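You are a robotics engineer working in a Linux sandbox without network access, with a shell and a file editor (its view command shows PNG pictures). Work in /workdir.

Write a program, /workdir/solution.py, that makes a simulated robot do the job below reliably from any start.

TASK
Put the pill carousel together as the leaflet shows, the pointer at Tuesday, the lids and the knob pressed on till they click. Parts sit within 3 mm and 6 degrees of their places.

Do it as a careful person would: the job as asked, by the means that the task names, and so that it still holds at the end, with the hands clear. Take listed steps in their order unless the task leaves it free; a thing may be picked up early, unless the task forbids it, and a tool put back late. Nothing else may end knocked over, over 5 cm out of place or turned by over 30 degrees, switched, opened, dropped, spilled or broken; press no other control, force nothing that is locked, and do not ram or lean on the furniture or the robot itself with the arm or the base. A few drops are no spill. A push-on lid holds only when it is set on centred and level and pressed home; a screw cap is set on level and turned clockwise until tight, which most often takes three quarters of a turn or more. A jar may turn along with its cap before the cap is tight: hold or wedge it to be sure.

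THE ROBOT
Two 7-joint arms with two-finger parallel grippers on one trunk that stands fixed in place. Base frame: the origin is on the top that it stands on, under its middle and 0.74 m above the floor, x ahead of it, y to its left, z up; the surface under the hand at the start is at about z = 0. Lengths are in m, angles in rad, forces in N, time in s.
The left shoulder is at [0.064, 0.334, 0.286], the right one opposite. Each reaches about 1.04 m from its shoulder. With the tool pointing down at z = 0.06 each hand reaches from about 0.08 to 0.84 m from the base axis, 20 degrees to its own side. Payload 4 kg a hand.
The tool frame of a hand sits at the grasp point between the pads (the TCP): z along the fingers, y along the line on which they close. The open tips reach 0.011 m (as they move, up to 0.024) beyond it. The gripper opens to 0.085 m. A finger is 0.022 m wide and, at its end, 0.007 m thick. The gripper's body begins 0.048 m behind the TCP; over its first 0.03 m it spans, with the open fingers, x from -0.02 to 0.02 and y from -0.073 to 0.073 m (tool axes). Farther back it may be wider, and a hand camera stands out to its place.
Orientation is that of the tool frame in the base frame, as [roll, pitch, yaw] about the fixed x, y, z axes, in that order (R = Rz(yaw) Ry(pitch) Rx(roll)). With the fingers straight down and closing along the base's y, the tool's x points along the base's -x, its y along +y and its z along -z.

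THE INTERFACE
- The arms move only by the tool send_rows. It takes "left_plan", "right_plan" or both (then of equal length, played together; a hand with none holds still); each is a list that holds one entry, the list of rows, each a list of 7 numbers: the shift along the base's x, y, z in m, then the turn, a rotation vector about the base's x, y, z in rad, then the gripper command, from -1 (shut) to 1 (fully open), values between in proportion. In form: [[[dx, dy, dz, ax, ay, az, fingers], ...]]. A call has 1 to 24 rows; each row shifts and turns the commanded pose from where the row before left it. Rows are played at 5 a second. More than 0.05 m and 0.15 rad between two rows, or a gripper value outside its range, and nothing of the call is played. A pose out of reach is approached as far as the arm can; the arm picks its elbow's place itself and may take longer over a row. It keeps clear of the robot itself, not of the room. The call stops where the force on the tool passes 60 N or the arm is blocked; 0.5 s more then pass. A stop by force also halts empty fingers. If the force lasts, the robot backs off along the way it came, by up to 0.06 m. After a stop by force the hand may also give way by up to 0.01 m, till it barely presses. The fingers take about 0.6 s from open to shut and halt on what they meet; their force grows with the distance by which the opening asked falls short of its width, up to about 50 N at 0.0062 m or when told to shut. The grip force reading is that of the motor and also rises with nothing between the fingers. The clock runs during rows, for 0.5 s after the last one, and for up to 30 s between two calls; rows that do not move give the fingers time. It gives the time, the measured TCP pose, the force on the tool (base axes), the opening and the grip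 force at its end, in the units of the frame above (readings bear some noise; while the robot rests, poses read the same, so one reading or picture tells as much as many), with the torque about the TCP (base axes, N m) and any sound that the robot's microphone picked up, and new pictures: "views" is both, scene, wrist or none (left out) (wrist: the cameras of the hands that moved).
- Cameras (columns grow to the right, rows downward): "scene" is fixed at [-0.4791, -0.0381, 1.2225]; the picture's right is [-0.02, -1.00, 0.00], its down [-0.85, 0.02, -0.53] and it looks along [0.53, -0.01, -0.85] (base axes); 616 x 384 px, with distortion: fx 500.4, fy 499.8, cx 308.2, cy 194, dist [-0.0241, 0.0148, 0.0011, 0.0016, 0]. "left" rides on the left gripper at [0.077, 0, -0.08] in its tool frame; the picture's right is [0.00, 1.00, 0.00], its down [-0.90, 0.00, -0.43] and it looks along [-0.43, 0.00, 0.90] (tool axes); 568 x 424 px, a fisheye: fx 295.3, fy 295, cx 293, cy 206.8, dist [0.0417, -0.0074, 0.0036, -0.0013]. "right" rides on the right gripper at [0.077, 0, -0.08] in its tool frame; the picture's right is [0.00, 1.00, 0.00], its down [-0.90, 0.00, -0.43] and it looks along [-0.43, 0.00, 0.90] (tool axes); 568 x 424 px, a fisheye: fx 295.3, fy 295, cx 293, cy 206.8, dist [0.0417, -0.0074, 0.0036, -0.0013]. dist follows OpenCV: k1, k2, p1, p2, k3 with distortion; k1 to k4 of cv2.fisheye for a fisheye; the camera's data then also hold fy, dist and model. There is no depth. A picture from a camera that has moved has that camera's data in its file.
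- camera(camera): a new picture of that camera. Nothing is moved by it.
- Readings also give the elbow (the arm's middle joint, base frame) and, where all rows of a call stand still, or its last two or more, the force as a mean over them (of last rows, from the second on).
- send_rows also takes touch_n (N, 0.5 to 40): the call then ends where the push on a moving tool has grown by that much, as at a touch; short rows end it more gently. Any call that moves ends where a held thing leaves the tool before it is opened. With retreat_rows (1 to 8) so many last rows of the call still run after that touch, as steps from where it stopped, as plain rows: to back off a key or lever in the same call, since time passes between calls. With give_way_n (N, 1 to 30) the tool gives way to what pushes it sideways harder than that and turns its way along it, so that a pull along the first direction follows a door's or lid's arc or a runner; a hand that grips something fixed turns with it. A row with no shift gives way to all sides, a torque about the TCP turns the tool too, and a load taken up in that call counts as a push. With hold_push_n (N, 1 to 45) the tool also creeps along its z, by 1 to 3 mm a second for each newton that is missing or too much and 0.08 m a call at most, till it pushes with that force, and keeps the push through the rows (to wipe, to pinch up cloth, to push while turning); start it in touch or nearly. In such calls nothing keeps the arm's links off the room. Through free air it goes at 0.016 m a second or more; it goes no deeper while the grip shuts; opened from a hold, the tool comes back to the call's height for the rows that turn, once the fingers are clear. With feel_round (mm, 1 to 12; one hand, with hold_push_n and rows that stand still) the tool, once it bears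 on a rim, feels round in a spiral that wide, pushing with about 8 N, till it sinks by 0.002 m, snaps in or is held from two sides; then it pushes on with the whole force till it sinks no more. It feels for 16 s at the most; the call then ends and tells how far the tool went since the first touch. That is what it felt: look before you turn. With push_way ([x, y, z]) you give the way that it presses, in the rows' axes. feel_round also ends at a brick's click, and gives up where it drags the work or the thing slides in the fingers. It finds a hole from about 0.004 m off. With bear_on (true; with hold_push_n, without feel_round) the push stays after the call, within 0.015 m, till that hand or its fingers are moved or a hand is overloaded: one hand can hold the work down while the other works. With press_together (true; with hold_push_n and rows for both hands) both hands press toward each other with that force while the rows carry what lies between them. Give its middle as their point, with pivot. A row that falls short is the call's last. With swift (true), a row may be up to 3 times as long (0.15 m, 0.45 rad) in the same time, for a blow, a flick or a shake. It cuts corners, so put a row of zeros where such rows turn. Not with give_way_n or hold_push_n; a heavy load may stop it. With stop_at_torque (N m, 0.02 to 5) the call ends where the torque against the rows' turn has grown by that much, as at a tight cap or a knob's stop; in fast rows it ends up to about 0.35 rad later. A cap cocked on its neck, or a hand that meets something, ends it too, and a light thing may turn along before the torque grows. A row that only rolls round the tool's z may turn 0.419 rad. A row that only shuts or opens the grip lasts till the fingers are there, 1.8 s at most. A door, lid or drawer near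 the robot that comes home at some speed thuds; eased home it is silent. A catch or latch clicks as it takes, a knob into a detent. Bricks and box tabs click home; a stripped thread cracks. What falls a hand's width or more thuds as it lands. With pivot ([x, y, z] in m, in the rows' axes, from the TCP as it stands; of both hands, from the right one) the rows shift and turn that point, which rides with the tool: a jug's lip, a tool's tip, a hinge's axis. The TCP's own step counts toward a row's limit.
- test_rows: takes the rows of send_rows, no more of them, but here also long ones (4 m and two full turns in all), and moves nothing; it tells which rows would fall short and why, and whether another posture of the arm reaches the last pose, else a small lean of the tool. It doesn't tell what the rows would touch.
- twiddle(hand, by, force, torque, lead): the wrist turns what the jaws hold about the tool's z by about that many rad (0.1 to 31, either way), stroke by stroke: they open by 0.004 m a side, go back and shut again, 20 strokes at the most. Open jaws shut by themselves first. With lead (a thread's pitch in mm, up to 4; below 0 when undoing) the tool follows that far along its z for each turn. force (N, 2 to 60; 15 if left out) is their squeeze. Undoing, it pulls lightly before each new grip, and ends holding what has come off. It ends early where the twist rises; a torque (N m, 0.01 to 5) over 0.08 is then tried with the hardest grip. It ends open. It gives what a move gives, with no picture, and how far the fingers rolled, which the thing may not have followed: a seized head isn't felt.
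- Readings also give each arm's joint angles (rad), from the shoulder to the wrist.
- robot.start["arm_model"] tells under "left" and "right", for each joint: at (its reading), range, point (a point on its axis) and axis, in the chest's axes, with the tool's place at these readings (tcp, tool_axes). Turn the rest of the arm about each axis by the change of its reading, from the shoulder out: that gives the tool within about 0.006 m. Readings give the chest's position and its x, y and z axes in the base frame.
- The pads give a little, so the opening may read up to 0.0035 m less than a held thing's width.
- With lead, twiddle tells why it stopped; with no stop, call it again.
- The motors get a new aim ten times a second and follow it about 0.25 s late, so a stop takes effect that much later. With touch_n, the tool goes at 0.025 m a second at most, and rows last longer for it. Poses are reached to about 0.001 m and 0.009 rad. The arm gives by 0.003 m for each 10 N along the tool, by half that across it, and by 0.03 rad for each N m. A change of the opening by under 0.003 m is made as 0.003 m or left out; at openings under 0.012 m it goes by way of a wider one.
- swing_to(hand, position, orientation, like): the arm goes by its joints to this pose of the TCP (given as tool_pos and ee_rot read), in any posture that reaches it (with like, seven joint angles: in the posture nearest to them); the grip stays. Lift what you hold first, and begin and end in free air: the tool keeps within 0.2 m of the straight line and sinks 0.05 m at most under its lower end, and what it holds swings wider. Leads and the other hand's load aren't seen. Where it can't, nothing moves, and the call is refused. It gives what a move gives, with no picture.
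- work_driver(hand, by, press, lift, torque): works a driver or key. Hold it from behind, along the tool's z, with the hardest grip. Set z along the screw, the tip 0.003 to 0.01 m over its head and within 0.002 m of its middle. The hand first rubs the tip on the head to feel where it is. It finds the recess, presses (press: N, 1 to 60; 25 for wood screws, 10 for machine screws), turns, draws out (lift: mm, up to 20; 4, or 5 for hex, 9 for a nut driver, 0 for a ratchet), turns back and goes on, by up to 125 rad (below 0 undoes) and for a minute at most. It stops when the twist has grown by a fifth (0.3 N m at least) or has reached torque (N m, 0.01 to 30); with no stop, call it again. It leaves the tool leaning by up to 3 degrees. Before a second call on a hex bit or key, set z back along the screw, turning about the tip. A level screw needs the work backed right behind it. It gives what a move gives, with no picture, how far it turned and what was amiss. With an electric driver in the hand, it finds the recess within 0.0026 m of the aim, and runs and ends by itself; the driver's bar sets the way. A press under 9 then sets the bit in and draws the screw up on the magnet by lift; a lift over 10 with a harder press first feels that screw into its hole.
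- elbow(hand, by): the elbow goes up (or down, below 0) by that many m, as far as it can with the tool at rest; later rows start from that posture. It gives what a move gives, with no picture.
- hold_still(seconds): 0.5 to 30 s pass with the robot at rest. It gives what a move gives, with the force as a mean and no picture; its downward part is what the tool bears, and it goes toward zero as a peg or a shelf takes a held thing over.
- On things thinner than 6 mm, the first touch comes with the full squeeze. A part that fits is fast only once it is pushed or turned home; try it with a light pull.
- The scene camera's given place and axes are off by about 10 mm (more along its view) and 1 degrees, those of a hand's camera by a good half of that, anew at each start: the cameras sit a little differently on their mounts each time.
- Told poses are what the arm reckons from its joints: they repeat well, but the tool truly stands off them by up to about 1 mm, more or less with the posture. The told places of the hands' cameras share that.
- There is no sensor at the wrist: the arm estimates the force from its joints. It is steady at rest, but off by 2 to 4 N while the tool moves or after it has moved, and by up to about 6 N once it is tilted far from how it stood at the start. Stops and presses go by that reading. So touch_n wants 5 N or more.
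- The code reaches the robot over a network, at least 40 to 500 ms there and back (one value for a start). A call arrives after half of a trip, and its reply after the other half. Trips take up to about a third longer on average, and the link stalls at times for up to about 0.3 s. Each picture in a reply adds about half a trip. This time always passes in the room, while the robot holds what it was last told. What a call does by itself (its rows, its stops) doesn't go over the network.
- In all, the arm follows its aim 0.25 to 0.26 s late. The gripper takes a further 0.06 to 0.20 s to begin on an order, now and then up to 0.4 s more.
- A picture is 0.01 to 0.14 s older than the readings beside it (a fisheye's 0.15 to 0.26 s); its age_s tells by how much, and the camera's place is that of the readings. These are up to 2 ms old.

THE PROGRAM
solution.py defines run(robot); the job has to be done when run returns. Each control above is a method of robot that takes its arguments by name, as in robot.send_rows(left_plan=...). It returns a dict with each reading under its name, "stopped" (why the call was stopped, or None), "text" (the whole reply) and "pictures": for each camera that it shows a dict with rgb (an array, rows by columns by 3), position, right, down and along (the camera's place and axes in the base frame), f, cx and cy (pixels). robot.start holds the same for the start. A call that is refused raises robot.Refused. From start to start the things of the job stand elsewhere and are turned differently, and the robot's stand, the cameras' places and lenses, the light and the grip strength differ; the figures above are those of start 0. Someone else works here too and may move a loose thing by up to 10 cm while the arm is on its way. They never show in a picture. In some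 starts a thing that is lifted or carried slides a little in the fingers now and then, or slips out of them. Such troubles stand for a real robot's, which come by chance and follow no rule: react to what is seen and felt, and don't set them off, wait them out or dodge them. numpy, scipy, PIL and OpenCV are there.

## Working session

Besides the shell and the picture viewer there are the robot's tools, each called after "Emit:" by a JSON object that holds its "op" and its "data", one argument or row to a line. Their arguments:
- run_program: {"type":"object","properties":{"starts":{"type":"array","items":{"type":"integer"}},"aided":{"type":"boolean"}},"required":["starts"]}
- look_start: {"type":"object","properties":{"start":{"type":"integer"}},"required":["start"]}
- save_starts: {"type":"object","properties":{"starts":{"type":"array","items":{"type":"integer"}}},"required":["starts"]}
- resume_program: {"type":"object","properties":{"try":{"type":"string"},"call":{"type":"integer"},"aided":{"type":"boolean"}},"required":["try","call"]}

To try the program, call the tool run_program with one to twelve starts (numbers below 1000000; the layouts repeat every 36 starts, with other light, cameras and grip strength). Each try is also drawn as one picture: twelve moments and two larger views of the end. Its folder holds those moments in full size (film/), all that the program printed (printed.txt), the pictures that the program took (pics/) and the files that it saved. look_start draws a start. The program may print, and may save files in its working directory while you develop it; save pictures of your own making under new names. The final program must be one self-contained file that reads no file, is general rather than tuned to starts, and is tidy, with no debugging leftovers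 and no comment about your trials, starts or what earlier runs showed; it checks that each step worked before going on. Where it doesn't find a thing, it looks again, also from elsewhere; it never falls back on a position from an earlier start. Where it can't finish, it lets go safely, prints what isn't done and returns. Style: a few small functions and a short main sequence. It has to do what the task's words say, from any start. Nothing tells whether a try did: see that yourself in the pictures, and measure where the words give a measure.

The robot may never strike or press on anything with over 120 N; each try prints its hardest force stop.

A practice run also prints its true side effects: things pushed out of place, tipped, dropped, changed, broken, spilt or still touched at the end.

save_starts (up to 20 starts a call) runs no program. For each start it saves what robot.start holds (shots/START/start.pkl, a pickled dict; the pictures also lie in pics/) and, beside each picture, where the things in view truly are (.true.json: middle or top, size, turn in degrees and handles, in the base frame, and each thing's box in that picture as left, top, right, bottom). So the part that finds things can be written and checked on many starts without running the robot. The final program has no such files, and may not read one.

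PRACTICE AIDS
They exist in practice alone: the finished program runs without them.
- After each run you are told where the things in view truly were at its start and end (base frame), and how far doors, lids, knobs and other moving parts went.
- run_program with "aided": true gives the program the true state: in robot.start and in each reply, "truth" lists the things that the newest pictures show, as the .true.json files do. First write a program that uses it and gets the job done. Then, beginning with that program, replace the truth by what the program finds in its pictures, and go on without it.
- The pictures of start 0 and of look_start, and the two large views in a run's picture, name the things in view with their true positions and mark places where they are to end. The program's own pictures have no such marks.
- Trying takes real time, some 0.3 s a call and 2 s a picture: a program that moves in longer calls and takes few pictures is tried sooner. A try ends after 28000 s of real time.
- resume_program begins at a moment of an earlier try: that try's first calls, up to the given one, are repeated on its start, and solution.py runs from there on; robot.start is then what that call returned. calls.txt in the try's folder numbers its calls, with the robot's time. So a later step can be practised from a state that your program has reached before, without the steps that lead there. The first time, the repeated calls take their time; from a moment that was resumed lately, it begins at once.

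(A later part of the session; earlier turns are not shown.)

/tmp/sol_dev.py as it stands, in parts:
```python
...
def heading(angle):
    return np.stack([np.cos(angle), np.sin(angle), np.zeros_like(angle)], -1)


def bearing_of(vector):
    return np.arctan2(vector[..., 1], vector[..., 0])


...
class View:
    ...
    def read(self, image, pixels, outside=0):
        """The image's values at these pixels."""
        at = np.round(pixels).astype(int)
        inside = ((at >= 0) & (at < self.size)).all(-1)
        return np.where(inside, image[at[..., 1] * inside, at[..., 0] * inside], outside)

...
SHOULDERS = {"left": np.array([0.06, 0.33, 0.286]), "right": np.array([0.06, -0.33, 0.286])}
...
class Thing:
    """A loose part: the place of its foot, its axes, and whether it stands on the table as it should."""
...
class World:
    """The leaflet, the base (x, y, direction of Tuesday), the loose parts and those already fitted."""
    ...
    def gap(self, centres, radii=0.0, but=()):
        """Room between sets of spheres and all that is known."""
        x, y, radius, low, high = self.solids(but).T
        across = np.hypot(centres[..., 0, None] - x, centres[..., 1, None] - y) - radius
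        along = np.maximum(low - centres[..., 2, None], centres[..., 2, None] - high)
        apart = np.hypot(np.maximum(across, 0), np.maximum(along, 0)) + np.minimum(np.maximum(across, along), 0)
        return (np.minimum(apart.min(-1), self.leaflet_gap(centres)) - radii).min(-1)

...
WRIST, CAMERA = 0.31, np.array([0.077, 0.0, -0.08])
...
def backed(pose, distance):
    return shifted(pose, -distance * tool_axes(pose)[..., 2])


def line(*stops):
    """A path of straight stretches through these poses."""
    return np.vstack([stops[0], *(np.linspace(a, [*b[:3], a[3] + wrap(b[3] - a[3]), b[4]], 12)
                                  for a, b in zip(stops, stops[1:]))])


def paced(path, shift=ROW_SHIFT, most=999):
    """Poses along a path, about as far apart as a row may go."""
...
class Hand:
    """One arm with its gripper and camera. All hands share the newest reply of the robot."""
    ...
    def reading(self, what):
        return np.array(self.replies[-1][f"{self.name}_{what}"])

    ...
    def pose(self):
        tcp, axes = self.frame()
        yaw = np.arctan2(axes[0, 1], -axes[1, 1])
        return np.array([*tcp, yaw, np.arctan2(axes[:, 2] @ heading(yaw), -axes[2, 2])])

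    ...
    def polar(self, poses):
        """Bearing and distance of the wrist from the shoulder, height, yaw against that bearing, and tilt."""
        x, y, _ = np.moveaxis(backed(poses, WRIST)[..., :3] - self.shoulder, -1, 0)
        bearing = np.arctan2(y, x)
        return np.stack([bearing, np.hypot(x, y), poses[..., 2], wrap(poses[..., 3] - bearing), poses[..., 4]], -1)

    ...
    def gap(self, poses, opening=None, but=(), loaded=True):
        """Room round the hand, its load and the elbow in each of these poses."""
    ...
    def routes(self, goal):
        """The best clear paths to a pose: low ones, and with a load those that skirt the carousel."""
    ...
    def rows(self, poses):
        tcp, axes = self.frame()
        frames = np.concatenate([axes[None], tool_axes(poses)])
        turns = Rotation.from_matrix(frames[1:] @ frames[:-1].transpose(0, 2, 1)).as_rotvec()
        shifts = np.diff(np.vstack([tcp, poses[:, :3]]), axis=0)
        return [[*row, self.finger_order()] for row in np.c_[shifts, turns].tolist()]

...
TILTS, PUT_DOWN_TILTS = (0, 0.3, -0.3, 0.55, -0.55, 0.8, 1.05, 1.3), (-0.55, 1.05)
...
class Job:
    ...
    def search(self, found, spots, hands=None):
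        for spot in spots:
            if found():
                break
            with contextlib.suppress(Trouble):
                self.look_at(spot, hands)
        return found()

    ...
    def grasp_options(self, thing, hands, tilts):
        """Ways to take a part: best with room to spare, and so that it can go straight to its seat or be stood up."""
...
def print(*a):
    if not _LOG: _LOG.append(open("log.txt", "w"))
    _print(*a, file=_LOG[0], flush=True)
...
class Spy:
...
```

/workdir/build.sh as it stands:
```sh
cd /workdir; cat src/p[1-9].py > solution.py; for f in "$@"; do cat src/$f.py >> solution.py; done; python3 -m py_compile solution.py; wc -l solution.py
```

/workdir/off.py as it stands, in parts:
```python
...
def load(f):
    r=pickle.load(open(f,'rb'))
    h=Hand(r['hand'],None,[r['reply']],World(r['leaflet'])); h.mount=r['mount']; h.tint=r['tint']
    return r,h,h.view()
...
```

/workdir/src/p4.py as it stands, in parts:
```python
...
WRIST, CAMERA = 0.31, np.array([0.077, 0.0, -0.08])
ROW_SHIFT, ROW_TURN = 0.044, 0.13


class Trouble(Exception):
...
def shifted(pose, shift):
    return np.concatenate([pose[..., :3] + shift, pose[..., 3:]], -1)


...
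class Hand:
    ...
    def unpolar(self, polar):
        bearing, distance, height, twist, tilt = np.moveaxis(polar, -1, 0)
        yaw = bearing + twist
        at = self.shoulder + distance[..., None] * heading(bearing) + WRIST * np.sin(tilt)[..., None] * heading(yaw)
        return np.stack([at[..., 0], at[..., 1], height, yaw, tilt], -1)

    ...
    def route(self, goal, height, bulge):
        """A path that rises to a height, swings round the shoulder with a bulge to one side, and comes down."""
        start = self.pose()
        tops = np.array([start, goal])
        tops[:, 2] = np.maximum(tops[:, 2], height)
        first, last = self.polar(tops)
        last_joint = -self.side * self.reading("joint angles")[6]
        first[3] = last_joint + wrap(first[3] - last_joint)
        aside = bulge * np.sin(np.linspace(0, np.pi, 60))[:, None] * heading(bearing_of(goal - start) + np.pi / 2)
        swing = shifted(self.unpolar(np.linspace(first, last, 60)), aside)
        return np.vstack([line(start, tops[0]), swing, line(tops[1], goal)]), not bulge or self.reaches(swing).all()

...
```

```bash
cd /workdir; cat src/dev.py src/exp.py off.py t19.py t27.py t31.py t23.py sumlog.py; ls runs
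```

```text
# ---- development hooks
import pickle, time
np.set_printoptions(precision=4, suppress=True, linewidth=200)
_S = {"n": 0, "clock": 0, "truth": None}
def log(*a):
    if a[0] == "test" and "every row" in a[1]: return
    print(f"[{_S['n']} {_S['clock']:.0f}s]", *[round(float(x), 4) if isinstance(x, (float, np.floating)) else x for x in a])
_print = print
_LOG = []
def print(*a):
    if not _LOG: _LOG.append(open("log.txt", "w"))
    _print(*a, file=_LOG[0], flush=True)
def extra(reply):
    return [l for l in reply["text"].split("\n") if not l.startswith(("left_", "right_", "clock", "chest", "left joints", "right joints", "stopped"))]
def tr(kind, colour):
    t = (_S["truth"] or {}).get(f"{colour} {kind}")
    return t and (t["centre"], t["foot_top_z"], t["yaw"], t["tilt"])
def true_load(load, tcp, axes):
    t = tr(*load.part)
    return t and (1000 * (np.r_[t[0][:2], t[1][0]] - tcp) @ axes).round(1).tolist() + [t[3]]
class Spy:
    def __init__(s, r): s.r = r; s.start = r.start; s.Refused = r.Refused
    def __getattr__(s, name):
        def call(**k):
            reply = getattr(s.r, name)(**k); _S["n"] += 1
            if name != "test_rows":
                _S["clock"] = reply.get("clock", 0)
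                if reply.get("truth"): _S["truth"] = {t["name"].replace("pill ", ""): t for t in reply["truth"]}
                if "heard" in reply["text"] or reply["stopped"] and "as much as" not in reply["stopped"]: log("!!", reply["stopped"], extra(reply))
            return reply
        return call
_view = Hand.view
def _spy_view(self):
    v = _view(self)
    job = _S.get("job"); w = job.world if job else None
    rec = dict(hand=self.name, reply=self.replies[-1], mount=self.mount, tint=self.tint,
               load=None if self.load is None else dict(vars(self.load)), base=None if w is None else w.base,
               leaflet=None if w is None else w.leaflet, fitted=[] if w is None else list(w.fitted))
    _S.setdefault("files", []).append(f"view{_S['n']:04d}{self.name[0]}.pkl")
    pickle.dump(rec, open(_S["files"][-1], "wb"))
    return v
Hand.view = _spy_view
def dump(what, job, part, spot, n):
    w = job.world
    pickle.dump(dict(part=part, spot=np.array(spot), views=_S["files"][-n:], base=w.base, leaflet=w.leaflet, fitted=list(w.fitted),
                     loose=[(t.place, t.axes, t.part, t.votes[t.part]) for t in w.loose]), open(f"{what}{_S['n']:04d}.pkl", "wb"))
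_survey = Job.survey
def _spy_survey(self):
    _S["job"] = self
    _survey(self)
    log("things", [(t.colour, t.kind, t.place[:2].round(3).tolist(), round(t.votes[t.part], 1)) for t in self.world.loose if self.world.find(t.part) is not t or t.votes[t.part] < 0.5],
        "missing", [s for s in STEPS if not self.world.find(s)])
Job.survey = _spy_survey
_run = run
def run(robot):
    t = time.time(); c = time.process_time()
    try: _run(Spy(robot))
    except Exception:
        import traceback; print(traceback.format_exc()); _print(traceback.format_exc()[-400:])
    finally: _print("real", round(time.time() - t), "cpu", round(time.process_time() - c))


# ---- injected slips
_X = {"left": None, "rng": None, "count": {}}
_take = Job.take
def _exp_take(self, thing):
    _X["rng"] = rng = _X["rng"] or np.random.default_rng(int(1e4 * self.robot.start["left_tool_pos"][0]) + EXP_SEED)
    p = EXP_P[thing.kind] * (_X["count"].get(thing.part, 0) < 1)
    _X["left"] = int(rng.integers(1, 34)) if rng.random() < p else None
    return _take(self, thing)
Job.take = _exp_take
_send = Hand.send
def _exp_send(self, rows=(), still=0, **options):
    rows = list(rows)
    if self.load is None or _X["left"] is None or not rows or "touch_n" in options:
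        return _send(self, rows, still, **options)
    if len(rows) < _X["left"]:
        _X["left"] -= len(rows)
        return _send(self, rows, still, **options)
    k, _X["left"] = _X["left"] - 1, None
    _X["count"][self.load.part] = 1
    wide = self.finger_order() + 2 * 0.011 / 0.085
    _send(self, [r if i < k else r[:6] + [wide] for i, r in enumerate(rows[:k + 3])] + [[0.0] * 6 + [wide]])
    reply = _send(self, still=3)
    log("DROP", self.load.part, self.pose(), np.linalg.norm(self.pose()[:2] - self.world.base[:2]))
    self.replies[:] = [dict(reply, stopped="the held thing left the tool")]
    return self.replies[-1]
Hand.send = _exp_send
EXP_SEED, EXP_P = 0, dict(column=0.8, pot=0.5, lid=0.4, pointer=0.9, knob=0.9)
import subprocess; subprocess.run('cat src/p[1-9].py src/dev.py > /tmp/sol_dev.py',shell=True)
exec(open('/tmp/sol_dev.py').read())
Hand.view=_view; print=_print; log=lambda *a: None
import glob, show
def load(f):
    r=pickle.load(open(f,'rb'))
    h=Hand(r['hand'],None,[r['reply']],World(r['leaflet'])); h.mount=r['mount']; h.tint=r['tint']
    return r,h,h.view()
def truth_of(run):
    T={}
    for f in sorted(glob.glob(run+'/view*.pkl')):
        for t in pickle.load(open(f,'rb'))['reply'].get('truth',[]): T.setdefault(t['name'].replace('pill ',''),t)
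    return T
def calib(fs,base):
    vs=[load(f)[2] for f in fs]; shape=base_shape()
    return fit(lambda x: [(copy.copy(v).remount(x[:6]), shape, spin(x[8]), x[6:] * (1, 1, 0)) for v in vs],
               [0]*6+list(base), np.array([0.005] * 3 + [0.008] * 3 + [0.01, 0.01, 0.1]), [(*base[:2],.005,0,.081)], (24, 12, 6, 3, 2.5))
def crop(v,shape,axes,origin,half=50,k=5,solids=()):
    c=v.pixels(origin+corners_of(shape).mean(0)@axes.T).astype(int); x0,y0=np.clip(c-half,0,v.size-2*half)
    im=cv2.resize(show.rgb(v)[y0:y0+2*half,x0:x0+2*half],None,fx=k,fy=k,interpolation=cv2.INTER_CUBIC)
    for p in shape:
        local,at,n,good=find_edges(v,p,axes,origin,2.5,solids)
        for q,a,g in zip(v.pixels(local@axes.T+origin),at,good):
            cv2.circle(im,tuple(np.round((q-(x0,y0)+.5)*k-.5).astype(int).tolist()),1,(0,0,255) if g else (255,0,255),-1)
    return im
def truth(r,kind,colour):
    return ([t for t in r['reply'].get('truth',[]) if t['name'].replace('pill ','')==f"{colour} {kind}"]+[None])[0]
def held(pattern,kind):
    for f in sorted(glob.glob(pattern+'/view*.pkl')):
        r=pickle.load(open(f,'rb'))
        if r['load'] and r['load']['kind']==kind and r['reply'][r['hand']+'_tool_pos'][2]<.17: yield f
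exec(open('off.py').read())
import sys
def tile(f,c,half=70,size=280):
    r,h,v=load(f); p=v.pixels(np.array(c)).astype(int); x0,y0=np.clip(p-half,0,v.size-2*half)
    return cv2.resize(show.rgb(v)[y0:y0+2*half,x0:x0+2*half],(size,size),interpolation=cv2.INTER_CUBIC)
def vf(run,n): return glob.glob(f'runs/{run}/view{n:04d}?.pkl')[0]
def loc(run,n):
    d=pickle.load(open(f'runs/{run}/locate{n:04d}.pkl','rb')); return d,[f'runs/{run}/{x}' for x in d['views']]
if __name__=='__main__':
    R='012_start6'
    a=[tile(vf(R,323),(.19,-.392,.006)),tile(vf(R,329),(.19,-.392,.006)),tile(vf(R,336),(.29,-.105,.07),110),tile(vf(R,326),(.19,-.392,.006),40)]
    b=[tile(f,(.306,-.091,.06)) for f in loc(R,361)[1]]
    c=[tile(f,(.323,-.155,.006),45) for f in loc('012_start3',320)[1]]
    d=[tile(f,(.329,.272,.006),45) for f in loc('012_start3',453)[1]]
    cv2.imwrite('v/a.png',np.vstack([np.hstack(x) for x in (a,b,c,d)]))
# re-run note_fallen on saved locate calls
exec(open('t19.py').read().split("if __name__")[0])
import sys
LOG=[]; log=lambda *a: LOG.append(a)
def world_of(d):
    w=World(d['leaflet']); w.base=d['base']; w.fitted=d['fitted']
    for p,a,part,votes in d['loose']: t=Thing(p,a,part); t.votes[part]=votes; w.loose.append(t)
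    return w
if __name__=='__main__':
  for f in sorted(sum((glob.glob(f'runs/{a}.pkl') for a in sys.argv[1:]),[])):
    d,fs=loc(f.split('/')[1],int(f[-8:-4])); rs=[load(x) for x in fs]; w=world_of(d); LOG.clear()
    ok=w.note_fallen(d['part'],[x[2] for x in rs],d['spot']); t=([q for q in (truth(x[0],*d['part']) for x in rs) if q]+[None])[0]
    L=[l for l in LOG if l[0]=='fallen'][-1]; M=[l for l in LOG if l[0]=='located']; th=w.loose[-1]
    print(f[5:-4].replace('_start','/').replace('locate',''),*d['part'],L[1][:3],*(['err',(1000*(M[0][2]-t['centre'])).round(0) if t else M[0][2].round(3),'tilt %.0f'%np.degrees(np.arccos(th.axes[2,2])),'z %.3f'%th.place[2]] if ok else ['NONE']),t and t['tilt'],[round(float(l[3]),1) for l in LOG if l[0]=='mark'])
exec(open('t27.py').read().split("if __name__=='__main__':\n  for")[0])
rows=[]
def row(run,n,place,axes):
    d,fs=loc(run,n); w=world_of(d); ims=[]; sh=shape_of(*d['part'],'fallen'); solids=[s for s in w.solids() if s[4]>RING_TOP]
    for f in fs:
        r,h,v=load(f); a=crop(v,sh,axes,np.array(place),40,3,solids); m=w.unexplained(v,d['part'][1])
        c=v.pixels(place+corners_of(sh).mean(0)@axes.T).astype(int); x0,y0=np.clip(c-40,0,v.size-80)
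        ims+=[a,cv2.resize(cv2.cvtColor(np.uint8(m[y0:y0+80,x0:x0+80]*255),cv2.COLOR_GRAY2BGR),(120,240),interpolation=0)]
    print(run,n,d['spot']); return np.hstack(ims)
F=np.diag([1,-1,-1.])
rows=[row('013_start8',140,(.185,-.022,.016),np.eye(3)),row('013_start6',86,(.234,.18,0),np.eye(3)),row('013_start0',114,(.219,-.002,0),np.eye(3)),row('013_start6',986,(.277,.424,.026),F)]
cv2.imwrite('v/a.png',np.vstack(rows))
# regression: detection + measure on saved views
exec(open('off.py').read())
import collections,sys
LOG=[]; log=lambda *a: LOG.append(a)
if len(sys.argv)>1: exec(sys.argv[1])
st=collections.Counter(); M=collections.defaultdict(list); rng=np.random.default_rng(0)
for run in sorted(glob.glob('runs/0*_start*')):
    if run[5:8] not in ('009','010','012'): continue
    for f in sorted(glob.glob(run+'/view*.pkl'))[:60]:
        r,h,v=load(f)
        if not h.mount.any() or r['load'] or not r['reply'].get('truth'): continue
        w=World(r['leaflet']); w.base=r['base']; w.fitted=r['fitted']
        T={tuple(t['name'].replace('pill ','').split()[::-1]):t for t in r['reply']['truth'] if 'base' not in t['name']}
        things={p:Thing(np.array([*t['centre'][:2],0])-(p[0]=='pointer')*.0163*heading(np.radians(t['yaw']-90)),spin(np.radians(t['yaw']-90)),p) for p,t in T.items() if t['tilt']<2 and t['foot_top_z'][0]<.002}
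        w.note_parts(v)
        for t in w.loose:
            if t.part in things and np.linalg.norm(things[t.part].place-t.place)<.02: st['ok']+=1
            elif t.part in T or any(np.linalg.norm(q.place-t.place)<.02 for q in things.values()): st['false '+t.colour+t.kind]+=1
        for p,t in things.items():
            px=v.pixels(t.corners)
            if (px<12).any() or (px>v.size-12).any() or v.read(cv2.dilate(v.gripper,None,iterations=8),px).any(): continue
            w2=World(r['leaflet']); w2.base=r['base']; w2.fitted=r['fitted']; w2.loose=list(things.values())
            d=np.linalg.norm(t.place-v.eye)
            if hidden(t.corners[::6],v.eye,w2.solids([t])).any(): continue
            if d<.48 and not any(q.part==p for q in w.loose): st['miss '+p[1]+p[0]]+=1
            if d<.24:
                q=Thing(t.place+np.r_[rng.normal(0,.004,2),0],t.axes,p); q.measure(v,w2.solids([t]))
                M[p[0]].append((LOG[-1][3],1000*np.linalg.norm((LOG[-1][1]+LOG[-1][2]*(1,1,0)-t.place)[:2]),p[1],f[5:]))
print(dict(st))
for k,l in M.items():
    a=np.array([x[:2] for x in l]); print(k,len(a),'share',np.percentile(a[:,0],[0,5,50]).round(2),'err',np.percentile(a[:,1],[50,95,100]).round(1),[(round(x[0],2),round(x[1],1),*x[2:]) for x in l if x[1]>4 or x[0]<.5][:6])
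import sys,re
full='-v' in sys.argv
for run in sys.argv[1:]:
    if run=='-v': continue
    print('##',run); last=None; rep=0
    for l in open(run+'/log.txt'):
        l=re.sub(r' +',' ',l.rstrip()).replace('np.float64','').replace('; the commanded pose is now the measured one','')
        if re.search(r'\] (go|base|lined up|top|width|seat|mark|elbow|calibrate|press 24 .*True)',l) or "heard: snap" in l: continue
        if not full and re.search(r'\] (load|measure|touch|=====|press .*True|press 24|test|!! .*sank|!! None|things \[\] missing \[\])',l): continue
        if 'the held thing left the tool' in l and '!!' not in l: continue
        l=re.sub(r'(\d\.\d\d\d?)\d+',r'\1',l); l=re.sub(r'^\[(\d+) \d+s\]',r'\1',l)
        l=re.sub(r"fallen \[(\([^)]*\), \([^)]*\)).*?\] (None|\(\[.*)",r'fallen \1 \2',l)
        l=re.sub(r"\['the (left|right) tool went.*",'',l)
        if l==last: rep+=1; continue
        if rep: print('  x',rep+1)
        last,rep=l,0
        print(l[:170])
002_start1
004_start5
005_start5
006_start5
006_start7
007_start0
007_start1
007_start11
007_start14
007_start2
007_start20
007_start27
007_start3
008_start7
009_start5
009_start7
010_start0
010_start1
010_start11
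010_start14
010_start2
010_start3
011_start1
011_start11
011_start14
011_start2
011_start20
012_start0
012_start3
012_start4
012_start6
013_start0
013_start6
013_start8
013_start9
```

```bash
cd /workdir; python3 sumlog.py -v runs/013_start0 | tail -60; ls runs/013_start0 | tail -12
```

```text
342 test right hand would fall short: row 16, 17, 18, 19, 20, 21, 22, 23, 24 (row 16: the arm would meet the robot's body; short by 0.03 m and 0.03 rad; another posture o
343 test right hand would fall short: row 15, 16, 17, 18, 19, 20, 21, 22, 23, 24 (row 15: the arm would meet the robot's body; short by 0.01 m and 0.01 rad; another postu
344 test right hand would fall short: row 19, 20, 21, 22, 23, 24 (row 19: the arm would meet the robot's body; short by 0.04 m and 0.01 rad; another posture of the arm re
345 test right hand would fall short: row 18, 19, 20, 21, 22, 23, 24 (row 18: the arm would meet the robot's body; short by 0.03 m and 0.01 rad; another posture of the ar
346 test right hand would fall short: row 17, 18, 19, 20, 21, 22, 23, 24 (row 17: the arm would meet the robot's body; short by 0.04 m and 0.01 rad; another posture of th
347 test right hand would fall short: row 19, 20, 21, 22, 23, 24 (row 19: the arm would meet the robot's body; short by 0.00 m and 0.0 rad; another posture of the arm rea
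348 test right hand would fall short: row 19, 20, 21, 22, 23, 24 (row 19: the arm would meet the robot's body; short by 0.05 m and 0.03 rad; another posture of the arm re
349 test right hand would fall short: row 17, 18, 19, 20, 21, 22, 23, 24 (row 17: the arm would meet the robot's body; short by 0.03 m and 0.01 rad; another posture of th
350 test right hand would fall short: row 16, 17, 18, 19, 20, 21, 22, 23, 24 (row 16: the arm would meet the robot's body; short by 0.03 m and 0.01 rad; another posture o
351 test right hand would fall short: row 16, 17, 18, 19, 20, 21, 22, 23, 24 (row 16: the arm would meet the robot's body; short by 0.01 m and 0.01 rad; another posture o
yellow pot: there is no way to it
352 test right hand would fall short: row 15, 16, 17, 18, 19, 20, 21, 22, 23, 24 (row 15: the arm would meet the robot's body; short by 0.01 m and 0.0 rad; another postur
353 test right hand would fall short: row 19, 20, 21, 22, 23, 24 (row 19: the arm would meet the robot's body; short by 0.04 m and 0.01 rad; another posture of the arm re
354 test right hand would fall short: row 18, 19, 20, 21, 22, 23, 24 (row 18: the arm would meet the robot's body; short by 0.03 m and 0.01 rad; another posture of the ar
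355 test right hand would fall short: row 17, 18, 19, 20, 21, 22, 23, 24 (row 17: the arm would meet the robot's body; short by 0.04 m and 0.01 rad; another posture of th
356 test right hand would fall short: row 16, 17, 18, 19, 20, 21, 22, 23, 24 (row 16: the arm would meet the robot's body; short by 0.03 m and 0.03 rad; another posture o
357 test right hand would fall short: row 15, 16, 17, 18, 19, 20, 21, 22, 23, 24 (row 15: the arm would meet the robot's body; short by 0.01 m and 0.01 rad; another postu
358 test right hand would fall short: row 16, 17, 18, 19, 20, 21, 22, 23, 24 (row 16: the arm would meet the robot's body; short by 0.01 m and 0.01 rad; another posture o
359 test right hand would fall short: row 18, 19, 20, 21, 22, 23, 24 (row 18: the arm would meet the robot's body; short by 0.02 m and 0.01 rad; another posture of the ar
360 test right hand would fall short: row 18, 19, 20, 21, 22, 23, 24 (row 18: the arm would meet the robot's body; short by 0.06 m and 0.03 rad; another posture of the ar
361 test right hand would fall short: row 17, 18, 19, 20, 21, 22, 23, 24 (row 17: the arm would meet the robot's body; short by 0.03 m and 0.01 rad; another posture of th
362 test right hand would fall short: row 16, 17, 18, 19, 20, 21, 22, 23, 24 (row 16: the arm would meet the robot's body; short by 0.01 m and 0.0 rad; another posture of
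363 test right hand would fall short: row 16, 17, 18, 19, 20, 21, 22, 23, 24 (row 16: the arm would meet the robot's body; short by 0.03 m and 0.01 rad; another posture o
364 test right hand would fall short: row 19, 20, 21, 22, 23, 24 (row 19: the arm would meet the robot's body; short by 0.00 m and 0.0 rad; another posture of the arm rea
365 test right hand would fall short: row 19, 20, 21, 22, 23, 24 (row 19: the arm would meet the robot's body; short by 0.05 m and 0.03 rad; another posture of the arm re
366 test right hand would fall short: row 17, 18, 19, 20, 21, 22, 23, 24 (row 17: the arm would meet the robot's body; short by 0.03 m and 0.01 rad; another posture of th
yellow pot: there is no way to it
367 test right hand would fall short: row 19, 20, 21, 22, 23, 24 (row 19: the arm would meet the robot's body; short by 0.04 m and 0.01 rad; another posture of the arm re
368 test right hand would fall short: row 18, 19, 20, 21, 22, 23, 24 (row 18: the arm would meet the robot's body; short by 0.03 m and 0.01 rad; another posture of the ar
369 test right hand would fall short: row 17, 18, 19, 20, 21, 22, 23, 24 (row 17: the arm would meet the robot's body; short by 0.04 m and 0.01 rad; another posture of th
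370 test right hand would fall short: row 19, 20, 21, 22, 23, 24 (row 19: the arm would meet the robot's body; short by 0.00 m and 0.0 rad; another posture of the arm rea
371 test right hand would fall short: row 19, 20, 21, 22, 23, 24 (row 19: the arm would meet the robot's body; short by 0.05 m and 0.03 rad; another posture of the arm re
372 test right hand would fall short: row 17, 18, 19, 20, 21, 22, 23, 24 (row 17: the arm would meet the robot's body; short by 0.03 m and 0.01 rad; another posture of th
373 test right hand would fall short: row 16, 17, 18, 19, 20, 21, 22, 23, 24 (row 16: the arm would meet the robot's body; short by 0.03 m and 0.01 rad; another posture o
374 test right hand would fall short: row 18, 19, 20, 21, 22, 23, 24 (row 18: the arm would meet the robot's body; short by 0.02 m and 0.01 rad; another posture of the ar
375 test right hand would fall short: row 18, 19, 20, 21, 22, 23, 24 (row 18: the arm would meet the robot's body; short by 0.06 m and 0.03 rad; another posture of the ar
376 test right hand would fall short: row 16, 17, 18, 19, 20, 21, 22, 23, 24 (row 16: the arm would meet the robot's body; short by 0.01 m and 0.01 rad; another posture o
377 test right hand would fall short: row 15, 16, 17, 18, 19, 20, 21, 22, 23, 24 (row 15: the arm would meet the robot's body; short by 0.01 m and 0.0 rad; another postur
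378 test right hand would fall short: row 16, 17, 18, 19, 20, 21, 22, 23, 24 (row 16: the arm would meet the robot's body; short by 0.03 m and 0.03 rad; another posture o
379 test right hand would fall short: row 15, 16, 17, 18, 19, 20, 21, 22, 23, 24 (row 15: the arm would meet the robot's body; short by 0.01 m and 0.01 rad; another postu
380 test right hand would fall short: row 17, 18, 19, 20, 21, 22, 23, 24 (row 17: the arm would meet the robot's body; short by 0.03 m and 0.01 rad; another posture of th
381 test right hand would fall short: row 16, 17, 18, 19, 20, 21, 22, 23, 24 (row 16: the arm would meet the robot's body; short by 0.01 m and 0.0 rad; another posture of
yellow pot: there is no way to it
382 test right hand would fall short: row 16, 17, 18, 19, 20, 21, 22, 23, 24 (row 16: the arm would meet the robot's body; short by 0.03 m and 0.03 rad; another posture o
383 test right hand would fall short: row 15, 16, 17, 18, 19, 20, 21, 22, 23, 24 (row 15: the arm would meet the robot's body; short by 0.01 m and 0.01 rad; another postu
384 test right hand would fall short: row 16, 17, 18, 19, 20, 21, 22, 23, 24 (row 16: the arm would meet the robot's body; short by 0.03 m and 0.01 rad; another posture o
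385 test right hand would fall short: row 17, 18, 19, 20, 21, 22, 23, 24 (row 17: the arm would meet the robot's body; short by 0.03 m and 0.01 rad; another posture of th
386 test right hand would fall short: row 16, 17, 18, 19, 20, 21, 22, 23, 24 (row 16: the arm would meet the robot's body; short by 0.01 m and 0.0 rad; another posture of
387 test right hand would fall short: row 16, 17, 18, 19, 20, 21, 22, 23, 24 (row 16: the arm would meet the robot's body; short by 0.01 m and 0.01 rad; another posture o
388 test right hand would fall short: row 18, 19, 20, 21, 22, 23, 24 (row 18: the arm would meet the robot's body; short by 0.02 m and 0.01 rad; another posture of the ar
389 test right hand would fall short: row 18, 19, 20, 21, 22, 23, 24 (row 18: the arm would meet the robot's body; short by 0.06 m and 0.03 rad; another posture of the ar
390 test right hand would fall short: row 15, 16, 17, 18, 19, 20, 21, 22, 23, 24 (row 15: the arm would meet the robot's body; short by 0.01 m and 0.0 rad; another postur
391 test right hand would fall short: row 19, 20, 21, 22, 23, 24 (row 19: the arm would meet the robot's body; short by 0.04 m and 0.01 rad; another posture of the arm re
392 test right hand would fall short: row 18, 19, 20, 21, 22, 23, 24 (row 18: the arm would meet the robot's body; short by 0.03 m and 0.01 rad; another posture of the ar
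393 test right hand would fall short: row 17, 18, 19, 20, 21, 22, 23, 24 (row 17: the arm would meet the robot's body; short by 0.04 m and 0.01 rad; another posture of th
394 test right hand would fall short: row 19, 20, 21, 22, 23, 24 (row 19: the arm would meet the robot's body; short by 0.00 m and 0.0 rad; another posture of the arm rea
395 test right hand would fall short: row 19, 20, 21, 22, 23, 24 (row 19: the arm would meet the robot's body; short by 0.05 m and 0.03 rad; another posture of the arm re
396 test right hand would fall short: row 17, 18, 19, 20, 21, 22, 23, 24 (row 17: the arm would meet the robot's body; short by 0.03 m and 0.01 rad; another posture of th
yellow pot: there is no way to it
Stopped: the yellow pot could not be fitted. Not fitted: yellow pot, orange pot, red pot, pink pot, purple pot, blue pot, green lid, yellow lid, orange lid, red lid, pink
view0123r.pkl
view0126r.pkl
view0129r.pkl
view0132r.pkl
view0135r.pkl
view0138r.pkl
view0141r.pkl
view0148r.pkl
view0158r.pkl
view0165l.pkl
view0172l.pkl
view0182l.pkl
```

View /workdir/start0/pics/000_scene.png

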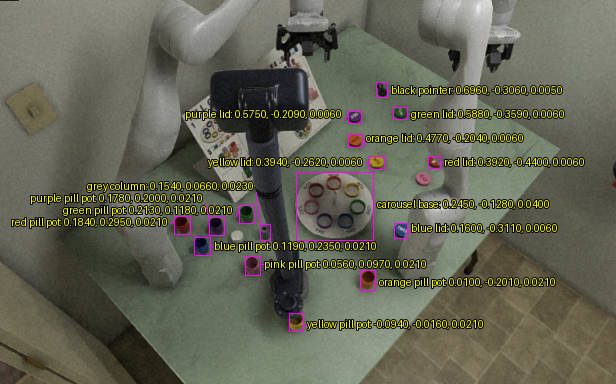

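```bash
cd /workdir; grep -n "test " runs/013_start0/log.txt | tail -15 | cut -c1-330; python3 sumlog.py -v runs/013_start0 | grep -v " test " | head -60; tail -5 runs/013_start0/calls.txt; grep -n "^18[0-9]\|^19[0-9]" runs/013_start0/calls.txt | cut -c1-150
cat > t32.py <<'E'
exec(open('off.py').read())
r,h,v=load('runs/013_start0/view0182l.pkl')
class R: start=r['reply']
job=Job.__new__(Job); job.robot=None; job.replies=[r['reply']]; job.world=w=World(r['leaflet']); w.base=r['base']; w.fitted=r['fitted']
job.hands=[Hand(n,None,job.replies,w) for n in SHOULDERS]; job.failures=0; job.dice=np.random.default_rng(0)
t=Thing(np.array([-.094,-.016,0]),np.eye(3),('pot','yellow')); w.loose=[t,Thing(np.array([.01,-.201,0]),np.eye(3),('pot','orange'))]
print(w.leaflet)
for o in sorted(job.grasp_options(t,job.hands,TILTS),key=lambda o:o.cost): print(round(o.cost,2),o.hand.name,o.then[0],o.hand.polar(o.then[0]),backed(o.then[0],WRIST)[:3], round(o.hand.gap(np.array(o.then))[0],3))
E
python3 t32.py
```

```text
297:[382 305s] test right hand would fall short: row 16, 17, 18, 19, 20, 21, 22, 23, 24 (row 16: the arm would meet the robot's body; short by 0.034 m and 0.035 rad; another posture of the arm reaches the last pose)
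298:[383 305s] test right hand would fall short: row 15, 16, 17, 18, 19, 20, 21, 22, 23, 24 (row 15: the arm would meet the robot's body; short by 0.012 m and 0.017 rad; another posture of the arm reaches the last pose)
299:[384 305s] test right hand would fall short: row 16, 17, 18, 19, 20, 21, 22, 23, 24 (row 16: the arm would meet the robot's body; short by 0.037 m and 0.017 rad; another posture of the arm reaches the last pose)
300:[385 305s] test right hand would fall short: row 17, 18, 19, 20, 21, 22, 23, 24 (row 17: the arm would meet the robot's body; short by 0.031 m and 0.017 rad; another posture of the arm reaches the last pose)
301:[386 305s] test right hand would fall short: row 16, 17, 18, 19, 20, 21, 22, 23, 24 (row 16: the arm would meet the robot's body; short by 0.01 m and 0.0 rad; another posture of the arm reaches the last pose)
302:[387 305s] test right hand would fall short: row 16, 17, 18, 19, 20, 21, 22, 23, 24 (row 16: the arm would meet the robot's body; short by 0.019 m and 0.017 rad; another posture of the arm reaches the last pose)
303:[388 305s] test right hand would fall short: row 18, 19, 20, 21, 22, 23, 24 (row 18: the arm would meet the robot's body; short by 0.02 m and 0.017 rad; another posture of the arm reaches the last pose)
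304:[389 305s] test right hand would fall short: row 18, 19, 20, 21, 22, 23, 24 (row 18: the arm would meet the robot's body; short by 0.062 m and 0.035 rad; another posture of the arm reaches the last pose)
305:[390 305s] test right hand would fall short: row 15, 16, 17, 18, 19, 20, 21, 22, 23, 24 (row 15: the arm would meet the robot's body; short by 0.01 m and 0.0 rad; another posture of the arm reaches the last pose)
306:[391 305s] test right hand would fall short: row 19, 20, 21, 22, 23, 24 (row 19: the arm would meet the robot's body; short by 0.041 m and 0.017 rad; another posture of the arm reaches the last pose)
307:[392 305s] test right hand would fall short: row 18, 19, 20, 21, 22, 23, 24 (row 18: the arm would meet the robot's body; short by 0.032 m and 0.017 rad; another posture of the arm reaches the last pose)
308:[393 305s] test right hand would fall short: row 17, 18, 19, 20, 21, 22, 23, 24 (row 17: the arm would meet the robot's body; short by 0.044 m and 0.017 rad; another posture of the arm reaches the last pose)
309:[394 305s] test right hand would fall short: row 19, 20, 21, 22, 23, 24 (row 19: the arm would meet the robot's body; short by 0.009 m and 0.0 rad; another posture of the arm reaches the last pose)
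310:[395 305s] test right hand would fall short: row 19, 20, 21, 22, 23, 24 (row 19: the arm would meet the robot's body; short by 0.052 m and 0.035 rad; another posture of the arm reaches the last pose)
311:[396 305s] test right hand would fall short: row 17, 18, 19, 20, 21, 22, 23, 24 (row 17: the arm would meet the robot's body; short by 0.032 m and 0.017 rad; another posture of the arm reaches the last pose)
## runs/013_start0
86 things [] missing []
86 ===== column grey
90 measure [0.151 0.065 0. ] [ 0.002 -0.000 0. ] 0.655 ([0.15, 0.06, 0.02], [0.0, 0.04], 88.0, 0)
96 !! None ['heard: thud']
97 DROP ('column', 'grey') [ 0.239 -0.042 0.141 2.60 0.00 ] 0.085
114 fallen (0.49, 1), (0.49, 179) ([0.21, -0.00, 0.02], [0.0, 0.04], 96.0, 0)
114 located 0.494 [ 0.219 -0.002 0.023] [0. 0. 1.]
126 fallen (0.29, 132), (0.28, 48) ([0.21, -0.00, 0.02], [0.0, 0.04], 96.0, 0)
138 fallen (0.49, 179), (0.48, 178) ([0.21, -0.00, 0.02], [0.0, 0.04], 96.0, 0)
138 located 0.490 [ 0.218 -0.003 0.023] [0. 0. 1.]
141 measure [ 0.218 -0.003 0. ] [-0.000 -0.000 -0. ] 0.517 ([0.21, -0.00, 0.02], [0.0, 0.04], 96.0, 0)
148 load [ 0.352 0. 46.198] [-0.915 -0.522 0.169] 0.796 [-0.781 -0.520 0.015] 0.781 -0.0 [0.8, -0.2, 45.9, 0]
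155 touch [ 0.228 0.50 -0.013] [-2.7 2.3 0.7]
158 measure [ 0.244 -0.128 0.01 ] [ 0.000 -0.000 -0. ] 0.83 ([0.24, -0.12, 0.03], [0.01, 0.06], 67.0, 0)
158 ===== pot green
165 measure [0.213 0.118 0. ] [-0. -0.000 0. ] 0.606 ([0.21, 0.11, 0.02], [0.0, 0.04], -120.0, 0)
172 load [-0.561 0. 42.698] [-2.534 0.357 2.744] 0.757 [-0.640 0.788 0.013] 0.714 -0.0 [-0.6, 0.5, 43.2, 0]
179 touch [-0.436 0.175 -0.117] [1.9 2.9 2.7]
182 measure [ 0.229 -0.192 0.01 ] [ 0.000 0.000 -0. ] 0.602 ([0.22, -0.19, 0.03], [0.01, 0.05], -135.0, 0)
182 ===== pot yellow
yellow pot: there is no way to it
yellow pot: there is no way to it
yellow pot: there is no way to it
yellow pot: there is no way to it
yellow pot: there is no way to it
yellow pot: there is no way to it
yellow pot: there is no way to it
yellow pot: there is no way to it
yellow pot: there is no way to it
yellow pot: there is no way to it
yellow pot: there is no way to it
yellow pot: there is no way to it
yellow pot: there is no way to it
yellow pot: there is no way to it
Stopped: the yellow pot could not be fitted. Not fitted: yellow pot, orange pot, red pot, pink pot, purple pot, blue pot, green lid, yellow lid, orange lid, red lid, pink
392 354.6 s test_rows
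393 354.8 s test_rows
394 355.0 s test_rows
395 355.2 s test_rows
396 355.5 s test_rows
180:180 296.1 s send_rows
181:181 297.5 s send_rows
182:182 298.6 s send_rows
183:183 299.1 s test_rows
184:184 299.3 s test_rows
185:185 299.5 s test_rows
186:186 304.6 s send_rows
187:187 304.9 s test_rows
188:188 305.1 s test_rows
189:189 305.3 s test_rows
190:190 305.6 s test_rows
191:191 305.8 s test_rows
192:192 306.0 s test_rows
193:193 306.2 s test_rows
194:194 306.5 s test_rows
195:195 306.7 s test_rows
196:196 306.9 s test_rows
197:197 307.1 s test_rows
198:198 307.4 s test_rows
199:199 307.6 s test_rows
[0.414  0.0103 0.8053]
5.83 left [-0.1052 -0.0225  0.0354  0.5236  1.05  ] [-2.2561  0.6289  0.0354  2.7797  1.05  ] [-0.3381 -0.1569  0.1897] 0.013
6.03 right [-0.1052 -0.0225  0.0354  0.5236  1.05  ] [ 2.7314  0.4341  0.0354 -2.2078  1.05  ] [-0.3381 -0.1569  0.1897] 0.013
6.18 right [-0.1065 -0.0193  0.0354  0.2618  1.05  ] [ 2.6269  0.4897  0.0354 -2.3651  1.05  ] [-0.3662 -0.0889  0.1897] 0.011
6.19 right [-0.1031 -0.0251  0.0354  0.7854  1.05  ] [ 2.8276  0.3714  0.0354 -2.0422  1.05  ] [-0.2933 -0.2153  0.1897] 0.015
6.29 left [-0.1032 -0.0213  0.0384  0.5236  0.8   ] [-2.2266  0.5836  0.0384  2.7502  0.8   ] [-0.2958 -0.1325  0.2544] 0.007
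6.55 left [-0.1064 -0.0232  0.032   0.5236  1.3   ] [-2.2729  0.6582  0.032   2.7965  1.3   ] [-0.3651 -0.1725  0.1149] 0.018
6.59 right [-0.1032 -0.0213  0.0384  0.5236  0.8   ] [ 2.635   0.407   0.0384 -2.1114  0.8   ] [-0.2958 -0.1325  0.2544] 0.007
6.61 right [-0.1079 -0.0197  0.032   0.2618  1.3   ] [ 2.6696  0.5124  0.032  -2.4078  1.3   ] [-0.3964 -0.097   0.1149] 0.018
6.65 right [-0.1016 -0.0236  0.0384  0.7854  0.8   ] [ 2.7039  0.352   0.0384 -1.9185  0.8   ] [-0.2588 -0.1808  0.2544] 0.007
6.69 right [-0.1064 -0.0232  0.032   0.5236  1.3   ] [ 2.7868  0.4533  0.032  -2.2632  1.3   ] [-0.3651 -0.1725  0.1149] 0.018
6.7 right [-0.1083 -0.016   0.032   0.      1.3   ] [ 2.5497  0.5628  0.032  -2.5497  1.3   ] [-0.407  -0.016   0.1149] 0.018
6.74 right [-0.0993 -0.0252  0.0384  1.0472  0.8   ] [ 2.7486  0.2929  0.0384 -1.7014  0.8   ] [-0.2105 -0.2178  0.2544] 0.007
6.79 right [-0.1069 -0.016   0.0354  0.      1.05  ] [ 2.5172  0.5372  0.0354 -2.5172  1.05  ] [-0.3758 -0.016   0.1897] 0.009
6.85 right [-0.1043 -0.0188  0.0384  0.2618  0.8   ] [ 2.5519  0.4562  0.0384 -2.2901  0.8   ] [-0.3191 -0.0763  0.2544] 0.007
7.56 right [-0.1047 -0.016   0.0384  0.      0.8   ] [ 2.46    0.4984  0.0384 -2.46    0.8   ] [-0.3271 -0.016   0.2544] 0.007
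7.59 right [-0.1065 -0.0127  0.0354  6.0214  1.05  ] [ 2.4045  0.5757  0.0354 -2.6663  1.05  ] [-0.3662  0.0569  0.1897] 0.006
```

```bash
cd /workdir; cat > src/x1.py <<'E'


def run(robot):
    robot = Spy(robot)
    job = Job.__new__(Job); job.robot = robot; job.replies = [robot.start]; job.world = w = World(np.array([0.414, 0.0103, 0.8053]))
    w.base = np.array([.245, -.128, -.4]); job.hands = [Hand(n, robot, job.replies, w) for n in SHOULDERS]; job.failures = 0; job.dice = np.random.default_rng(0)
    t = Thing(np.array([-.094, -.016, 0]), np.eye(3), ('pot', 'yellow')); w.loose = [t, Thing(np.array([.01, -.201, 0]), np.eye(3), ('pot', 'orange'))]
    for h in job.hands: print(h.name, h.pose(), h.reading("joint angles"), h.reading("elbow"))
    h = job.hands[1]; h.opening = 0.052
    for o in sorted(job.grasp_options(t, [h], TILTS), key=lambda o: o.cost):
        for path in list(h.routes(o.pose))[:1]:
            ps = paced(np.vstack([path, line(o.pose, *o.then)]), most=24)
            txt = robot.test_rows(right_plan=[h.rows(ps)])["text"]
            m = re.search(r"\(row (\d+)", txt)
            print(o.then[0], txt[:400], m and ps[int(m[1]) - 1], m and h.polar(ps[int(m[1]) - 1]))
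    h = job.hands[0]; h.opening = 0.052
    for o in sorted(job.grasp_options(t, [h], TILTS), key=lambda o: o.cost):
        print("left", o.then[0], len(list(h.routes(o.pose))))
E
sh build.sh dev x1
```

```text
1444 solution.py
```

Emit:
{"op": "resume_program", "data": {
  "try": "013_start0",
  "call": 186,
  "aided": true
}}

```text
start 0: the program ran to its end; ended at 306 s after 6 calls; force stops 0; side effects: none; picture: runs/014_start0/film.png
truly, at the start (base frame, m): carousel base middle [0.245, -0.128, 0.04], turned 37.0 degrees; red pill pot middle [0.184, 0.295, 0.021], turned 140.0 degrees; orange pill pot middle [0.01, -0.201, 0.021], turned 167.0 degrees; yellow pill pot middle [-0.094, -0.016, 0.021], turned 45.0 degrees; green pill pot middle [0.213, 0.118, 0.021], turned -120.0 degrees; blue pill pot middle [0.119, 0.235, 0.021], turned -94.0 degrees; purple pill pot middle [0.178, 0.2, 0.021], turned 148.0 degrees; pink pill pot middle [0.056, 0.097, 0.021], turned 32.0 degrees; grey column middle [0.154, 0.066, 0.023], turned 88.0 degrees; black pointer middle [0.696, -0.306, 0.005], turned 102.0 degrees; red lid middle [0.392, -0.44, 0.006], turned 129.0 degrees; orange lid middle [0.477, -0.204, 0.006], turned -49.0 degrees; yellow lid middle [0.394, -0.262, 0.006], turned 37.0 degrees; green lid middle [0.588, -0.359, 0.006], turned 5.0 degrees; blue lid middle [0.16, -0.311, 0.006], turned 58.0 degrees; purple lid middle [0.575, -0.209, 0.006], turned -45.0 degrees
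truly, at the end (base frame, m): carousel base middle [0.245, -0.128, 0.04], turned 37.0 degrees; red pill pot middle [0.184, 0.295, 0.021], turned 140.0 degrees; orange pill pot middle [0.01, -0.201, 0.021], turned 167.0 degrees; yellow pill pot middle [-0.094, -0.016, 0.021], turned 45.0 degrees; green pill pot middle [0.229, -0.191, 0.037], turned -135.0 degrees; blue pill pot middle [0.119, 0.235, 0.021], turned -94.0 degrees; purple pill pot middle [0.178, 0.2, 0.021], turned 148.0 degrees; pink pill pot middle [0.056, 0.097, 0.021], turned 32.0 degrees; grey column middle [0.246, -0.128, 0.039], turned 67.0 degrees; black pointer middle [0.696, -0.306, 0.005], turned 102.0 degrees; red lid middle [0.392, -0.44, 0.006], turned 129.0 degrees; orange lid middle [0.477, -0.204, 0.006], turned -49.0 degrees; yellow lid middle [0.394, -0.262, 0.006], turned 37.0 degrees; green lid middle [0.588, -0.359, 0.006], turned 5.0 degrees; blue lid middle [0.16, -0.311, 0.006], turned 58.0 degrees; purple lid middle [0.575, -0.209, 0.006], turned -45.0 degrees
```

```bash
cd /workdir; cat runs/014_start0/log.txt | cut -c1-420
```

```text
left [ 0.3339  0.2733  0.3094  2.201  -0.003 ] [ 1.038 -0.108  0.763  1.929  0.08   1.288 -2.503] [0.0451 0.369  0.7051]
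right [ 0.2897 -0.5234  0.3103  0.038  -0.007 ] [-0.147 -0.017  0.55   1.866  0.014  1.295  0.73 ] [ 0.0548 -0.3361  0.707 ]
[-0.1065 -0.0193  0.0354  0.2618  1.05  ] right hand would fall short: row 17, 18, 19, 20, 21, 22, 23, 24 (row 17: the arm would meet the robot's body; short by 0.043 m and 0.017 rad; another posture of the arm reaches the last pose) [0.0451 0.1491 0.1955 0.2211 0.858 ] [ 2.0887  0.4922  0.1955 -1.8676  0.858 ]
[-0.1079 -0.0197  0.032   0.2618  1.3   ] right hand would fall short: row 15, 16, 17, 18, 19, 20, 21, 22, 23, 24 (row 15: the arm would meet the robot's body; short by 0.018 m and 0.017 rad; another posture of the arm reaches the last pose) [0.0798 0.1789 0.34   0.2171 1.0388] [ 2.0614  0.5117  0.34   -1.8443  1.0388]
[-0.1083 -0.016   0.032   0.      1.3   ] right hand would fall short: row 16, 17, 18, 19, 20, 21, 22, 23, 24 (row 16: the arm would meet the robot's body; short by 0.079 m and 0.07 rad; another posture of the arm reaches the last pose) [0.0321 0.157  0.34   0.0055 1.1111] [ 2.1329  0.5737  0.34   -2.1274  1.1111]
[-0.1069 -0.016   0.0354  0.      1.05  ] right hand would fall short: row 16, 17, 18, 19, 20, 21, 22, 23, 24 (row 16: the arm would meet the robot's body; short by 0.036 m and 0.017 rad; another posture of the arm reaches the last pose) [0.0295 0.1437 0.34   0.0056 0.8935] [ 2.0933  0.545   0.34   -2.0877  0.8935]
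[-0.1047 -0.016   0.0384  0.      0.8   ] right hand would fall short: row 18, 19, 20, 21, 22, 23, 24 (row 18: the arm would meet the robot's body; short by 0.031 m and 0.017 rad; another posture of the arm reaches the last pose) [0.0114 0.1131 0.1892 0.0052 0.6894] [ 2.0782  0.5059  0.1892 -2.073   0.6894]
[-0.1065 -0.0127  0.0354  6.0214  1.05  ] right hand would fall short: row 16, 17, 18, 19, 20, 21, 22, 23, 24 (row 16: the arm would meet the robot's body; short by 0.027 m and 0.017 rad; another posture of the arm reaches the last pose) [ 0.0512  0.1465  0.34   -0.2196  0.9011] [ 2.0058  0.5838  0.34   -2.2254  0.9011]
left [-0.1052 -0.0225  0.0354  0.5236  1.05  ] 0
left [-0.1032 -0.0213  0.0384  0.5236  0.8   ] 0
left [-0.1064 -0.0232  0.032   0.5236  1.3   ] 0
```

```bash
cd /workdir; python3 - <<'E'
s=open('src/p4.py').read()
old=s[s.index("        aside = bulge * np.sin(np.linspace(0, np.pi, 60))"):s.index("        return np.vstack([line(start, tops[0]), swing")]
new='''        stops = [first, last]
        if (self.side * first[0] < -MAST_BEARING) != (self.side * last[0] < -MAST_BEARING):  # pass it drawn in
            stops[1:1] = [np.array([bearing, 0.22, z, twist, 0]) for bearing, _, z, twist, _ in stops]
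        swing = self.unpolar(np.vstack([np.linspace(a, b, 60 // (len(stops) - 1)) for a, b in zip(stops, stops[1:])]))
        aside = bulge * np.sin(np.linspace(0, np.pi, 60))[:, None] * heading(bearing_of(goal - start) + np.pi / 2)
        swing = shifted(swing, aside)
'''
s=s.replace(old,new).replace("ROW_SHIFT, ROW_TURN = 0.044, 0.13\n","ROW_SHIFT, ROW_TURN = 0.044, 0.13\nMAST_BEARING = 1.95\n")
open('src/p4.py','w').write(s)
E
python3 t27.py '01[123]*/locate*' 2>&1 | grep -i "column\|knob\|pointer" | cut -c1-170; cat t18.py t17.py
```

```text
012/3/0078 column grey [(0.71, 0), (0.71, 180), (0.7, 0)] err [-1.  0.  1.] tilt 0 z 0.000 0 []
013/0/0114 column grey [(0.49, 1), (0.49, 179), (0.43, 7)] err [0. 0. 0.] tilt 0 z 0.000 0 []
013/0/0126 column grey [(0.27, 132), (0.25, 47), (0.24, 36)] NONE 0 []
013/0/0138 column grey [(0.49, 179), (0.48, 178), (0.48, 2)] err [-0. -0.  0.] tilt 0 z 0.000 0 []
013/6/0086 column grey [(0.53, 1), (0.52, 1), (0.52, 179)] err [-0. -1. -0.] tilt 0 z 0.000 0 []
013/6/0899 pointer black [(0.67, 5), (0.27, 16), (0.22, 5)] err [ 0. -0. -0.] tilt 0 z 0.000 180 []
exec(open('t17.py').read().split("if __name__")[0])
import sys,time
np.set_printoptions(precision=3)
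LOG=[]; log=lambda *a: LOG.append(a)
tiles=[]
for f in sorted(glob.glob('runs/011_start*/drop*.pkl')):
    run,n=int(f.split('start')[1].split('/')[0]),int(f[-7:-4])
    d,rs,t=drop(run,n)
    if len(rs)<2 or len(sys.argv)>1 and d['part'][0] not in sys.argv[1:]: continue
    r=rs[0][0]; w=World(r['leaflet']); w.base=r['base']; w.fitted=r['fitted']
    c=np.array(t['centre'] if t else d['spot'])
    w.loose=[Thing(p,spin(y),q) for q,p,y in d['loose'] if q!=d['part'] and np.linalg.norm(p[:2]-c[:2])>.04]
    LOG.clear(); t0=time.time(); ok=w.note_fallen(d['part'],[x[2] for x in rs],c+(.02,-.03,0))
    L=[l for l in LOG if l[0]=='fallen'][-1]; M=[l for l in LOG if l[0]=='located']; th=w.loose[-1]
    print(run,n,*d['part'],L[1],*(['err',(1000*(M[0][2]-c)).round(0) if t else M[0][2],'tilt %.0f'%np.degrees(np.arccos(th.axes[2,2]))] if ok else ['NONE']),t and t['tilt'])
exec(open('off.py').read())
def drop(run,n):
    d=pickle.load(open(f'runs/011_start{run}/drop{n:03d}.pkl','rb'))
    rs=[load(f'runs/011_start{run}/view{k:03d}{d["hand"][0]}.pkl') for k in d['views']]
    ts=[truth(r[0],*d['part']) for r in rs]; t=([q for q in ts if q]+[None])[0]
    return d,rs,t
import os
def near(run,n):
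    return max(int(f[-7:-4]) for f in glob.glob(f'runs/011_start{run}/drop*.pkl') if int(f[-7:-4])<=n)
if __name__=='__main__':
  rows=[]
  for run,n in [(1,48),(1,67),(11,174),(14,91),(20,183),(11,272),(2,263),(11,388),(20,358),(1,329),(2,311),(20,56)]:
    d,rs,t=drop(run,near(run,n)); c=np.array(t['centre'] if t else [*d['spot'][:2],0.02]); tiles=[]
    for r,h,v in rs[:4]:
        half=55 if t else 110
        p=v.pixels(c).astype(int); x0,y0=np.clip(p-half,0,v.size-2*half)
        tiles.append(cv2.resize(show.rgb(v)[y0:y0+2*half,x0:x0+2*half],(200,200),interpolation=cv2.INTER_CUBIC))
    tiles+= [np.zeros((200,200,3),np.uint8)]*(4-len(tiles)); rows.append(np.hstack(tiles))
  cv2.imwrite('v/a.png',np.hstack([np.vstack(rows[:6]),np.vstack(rows[6:])]))
```

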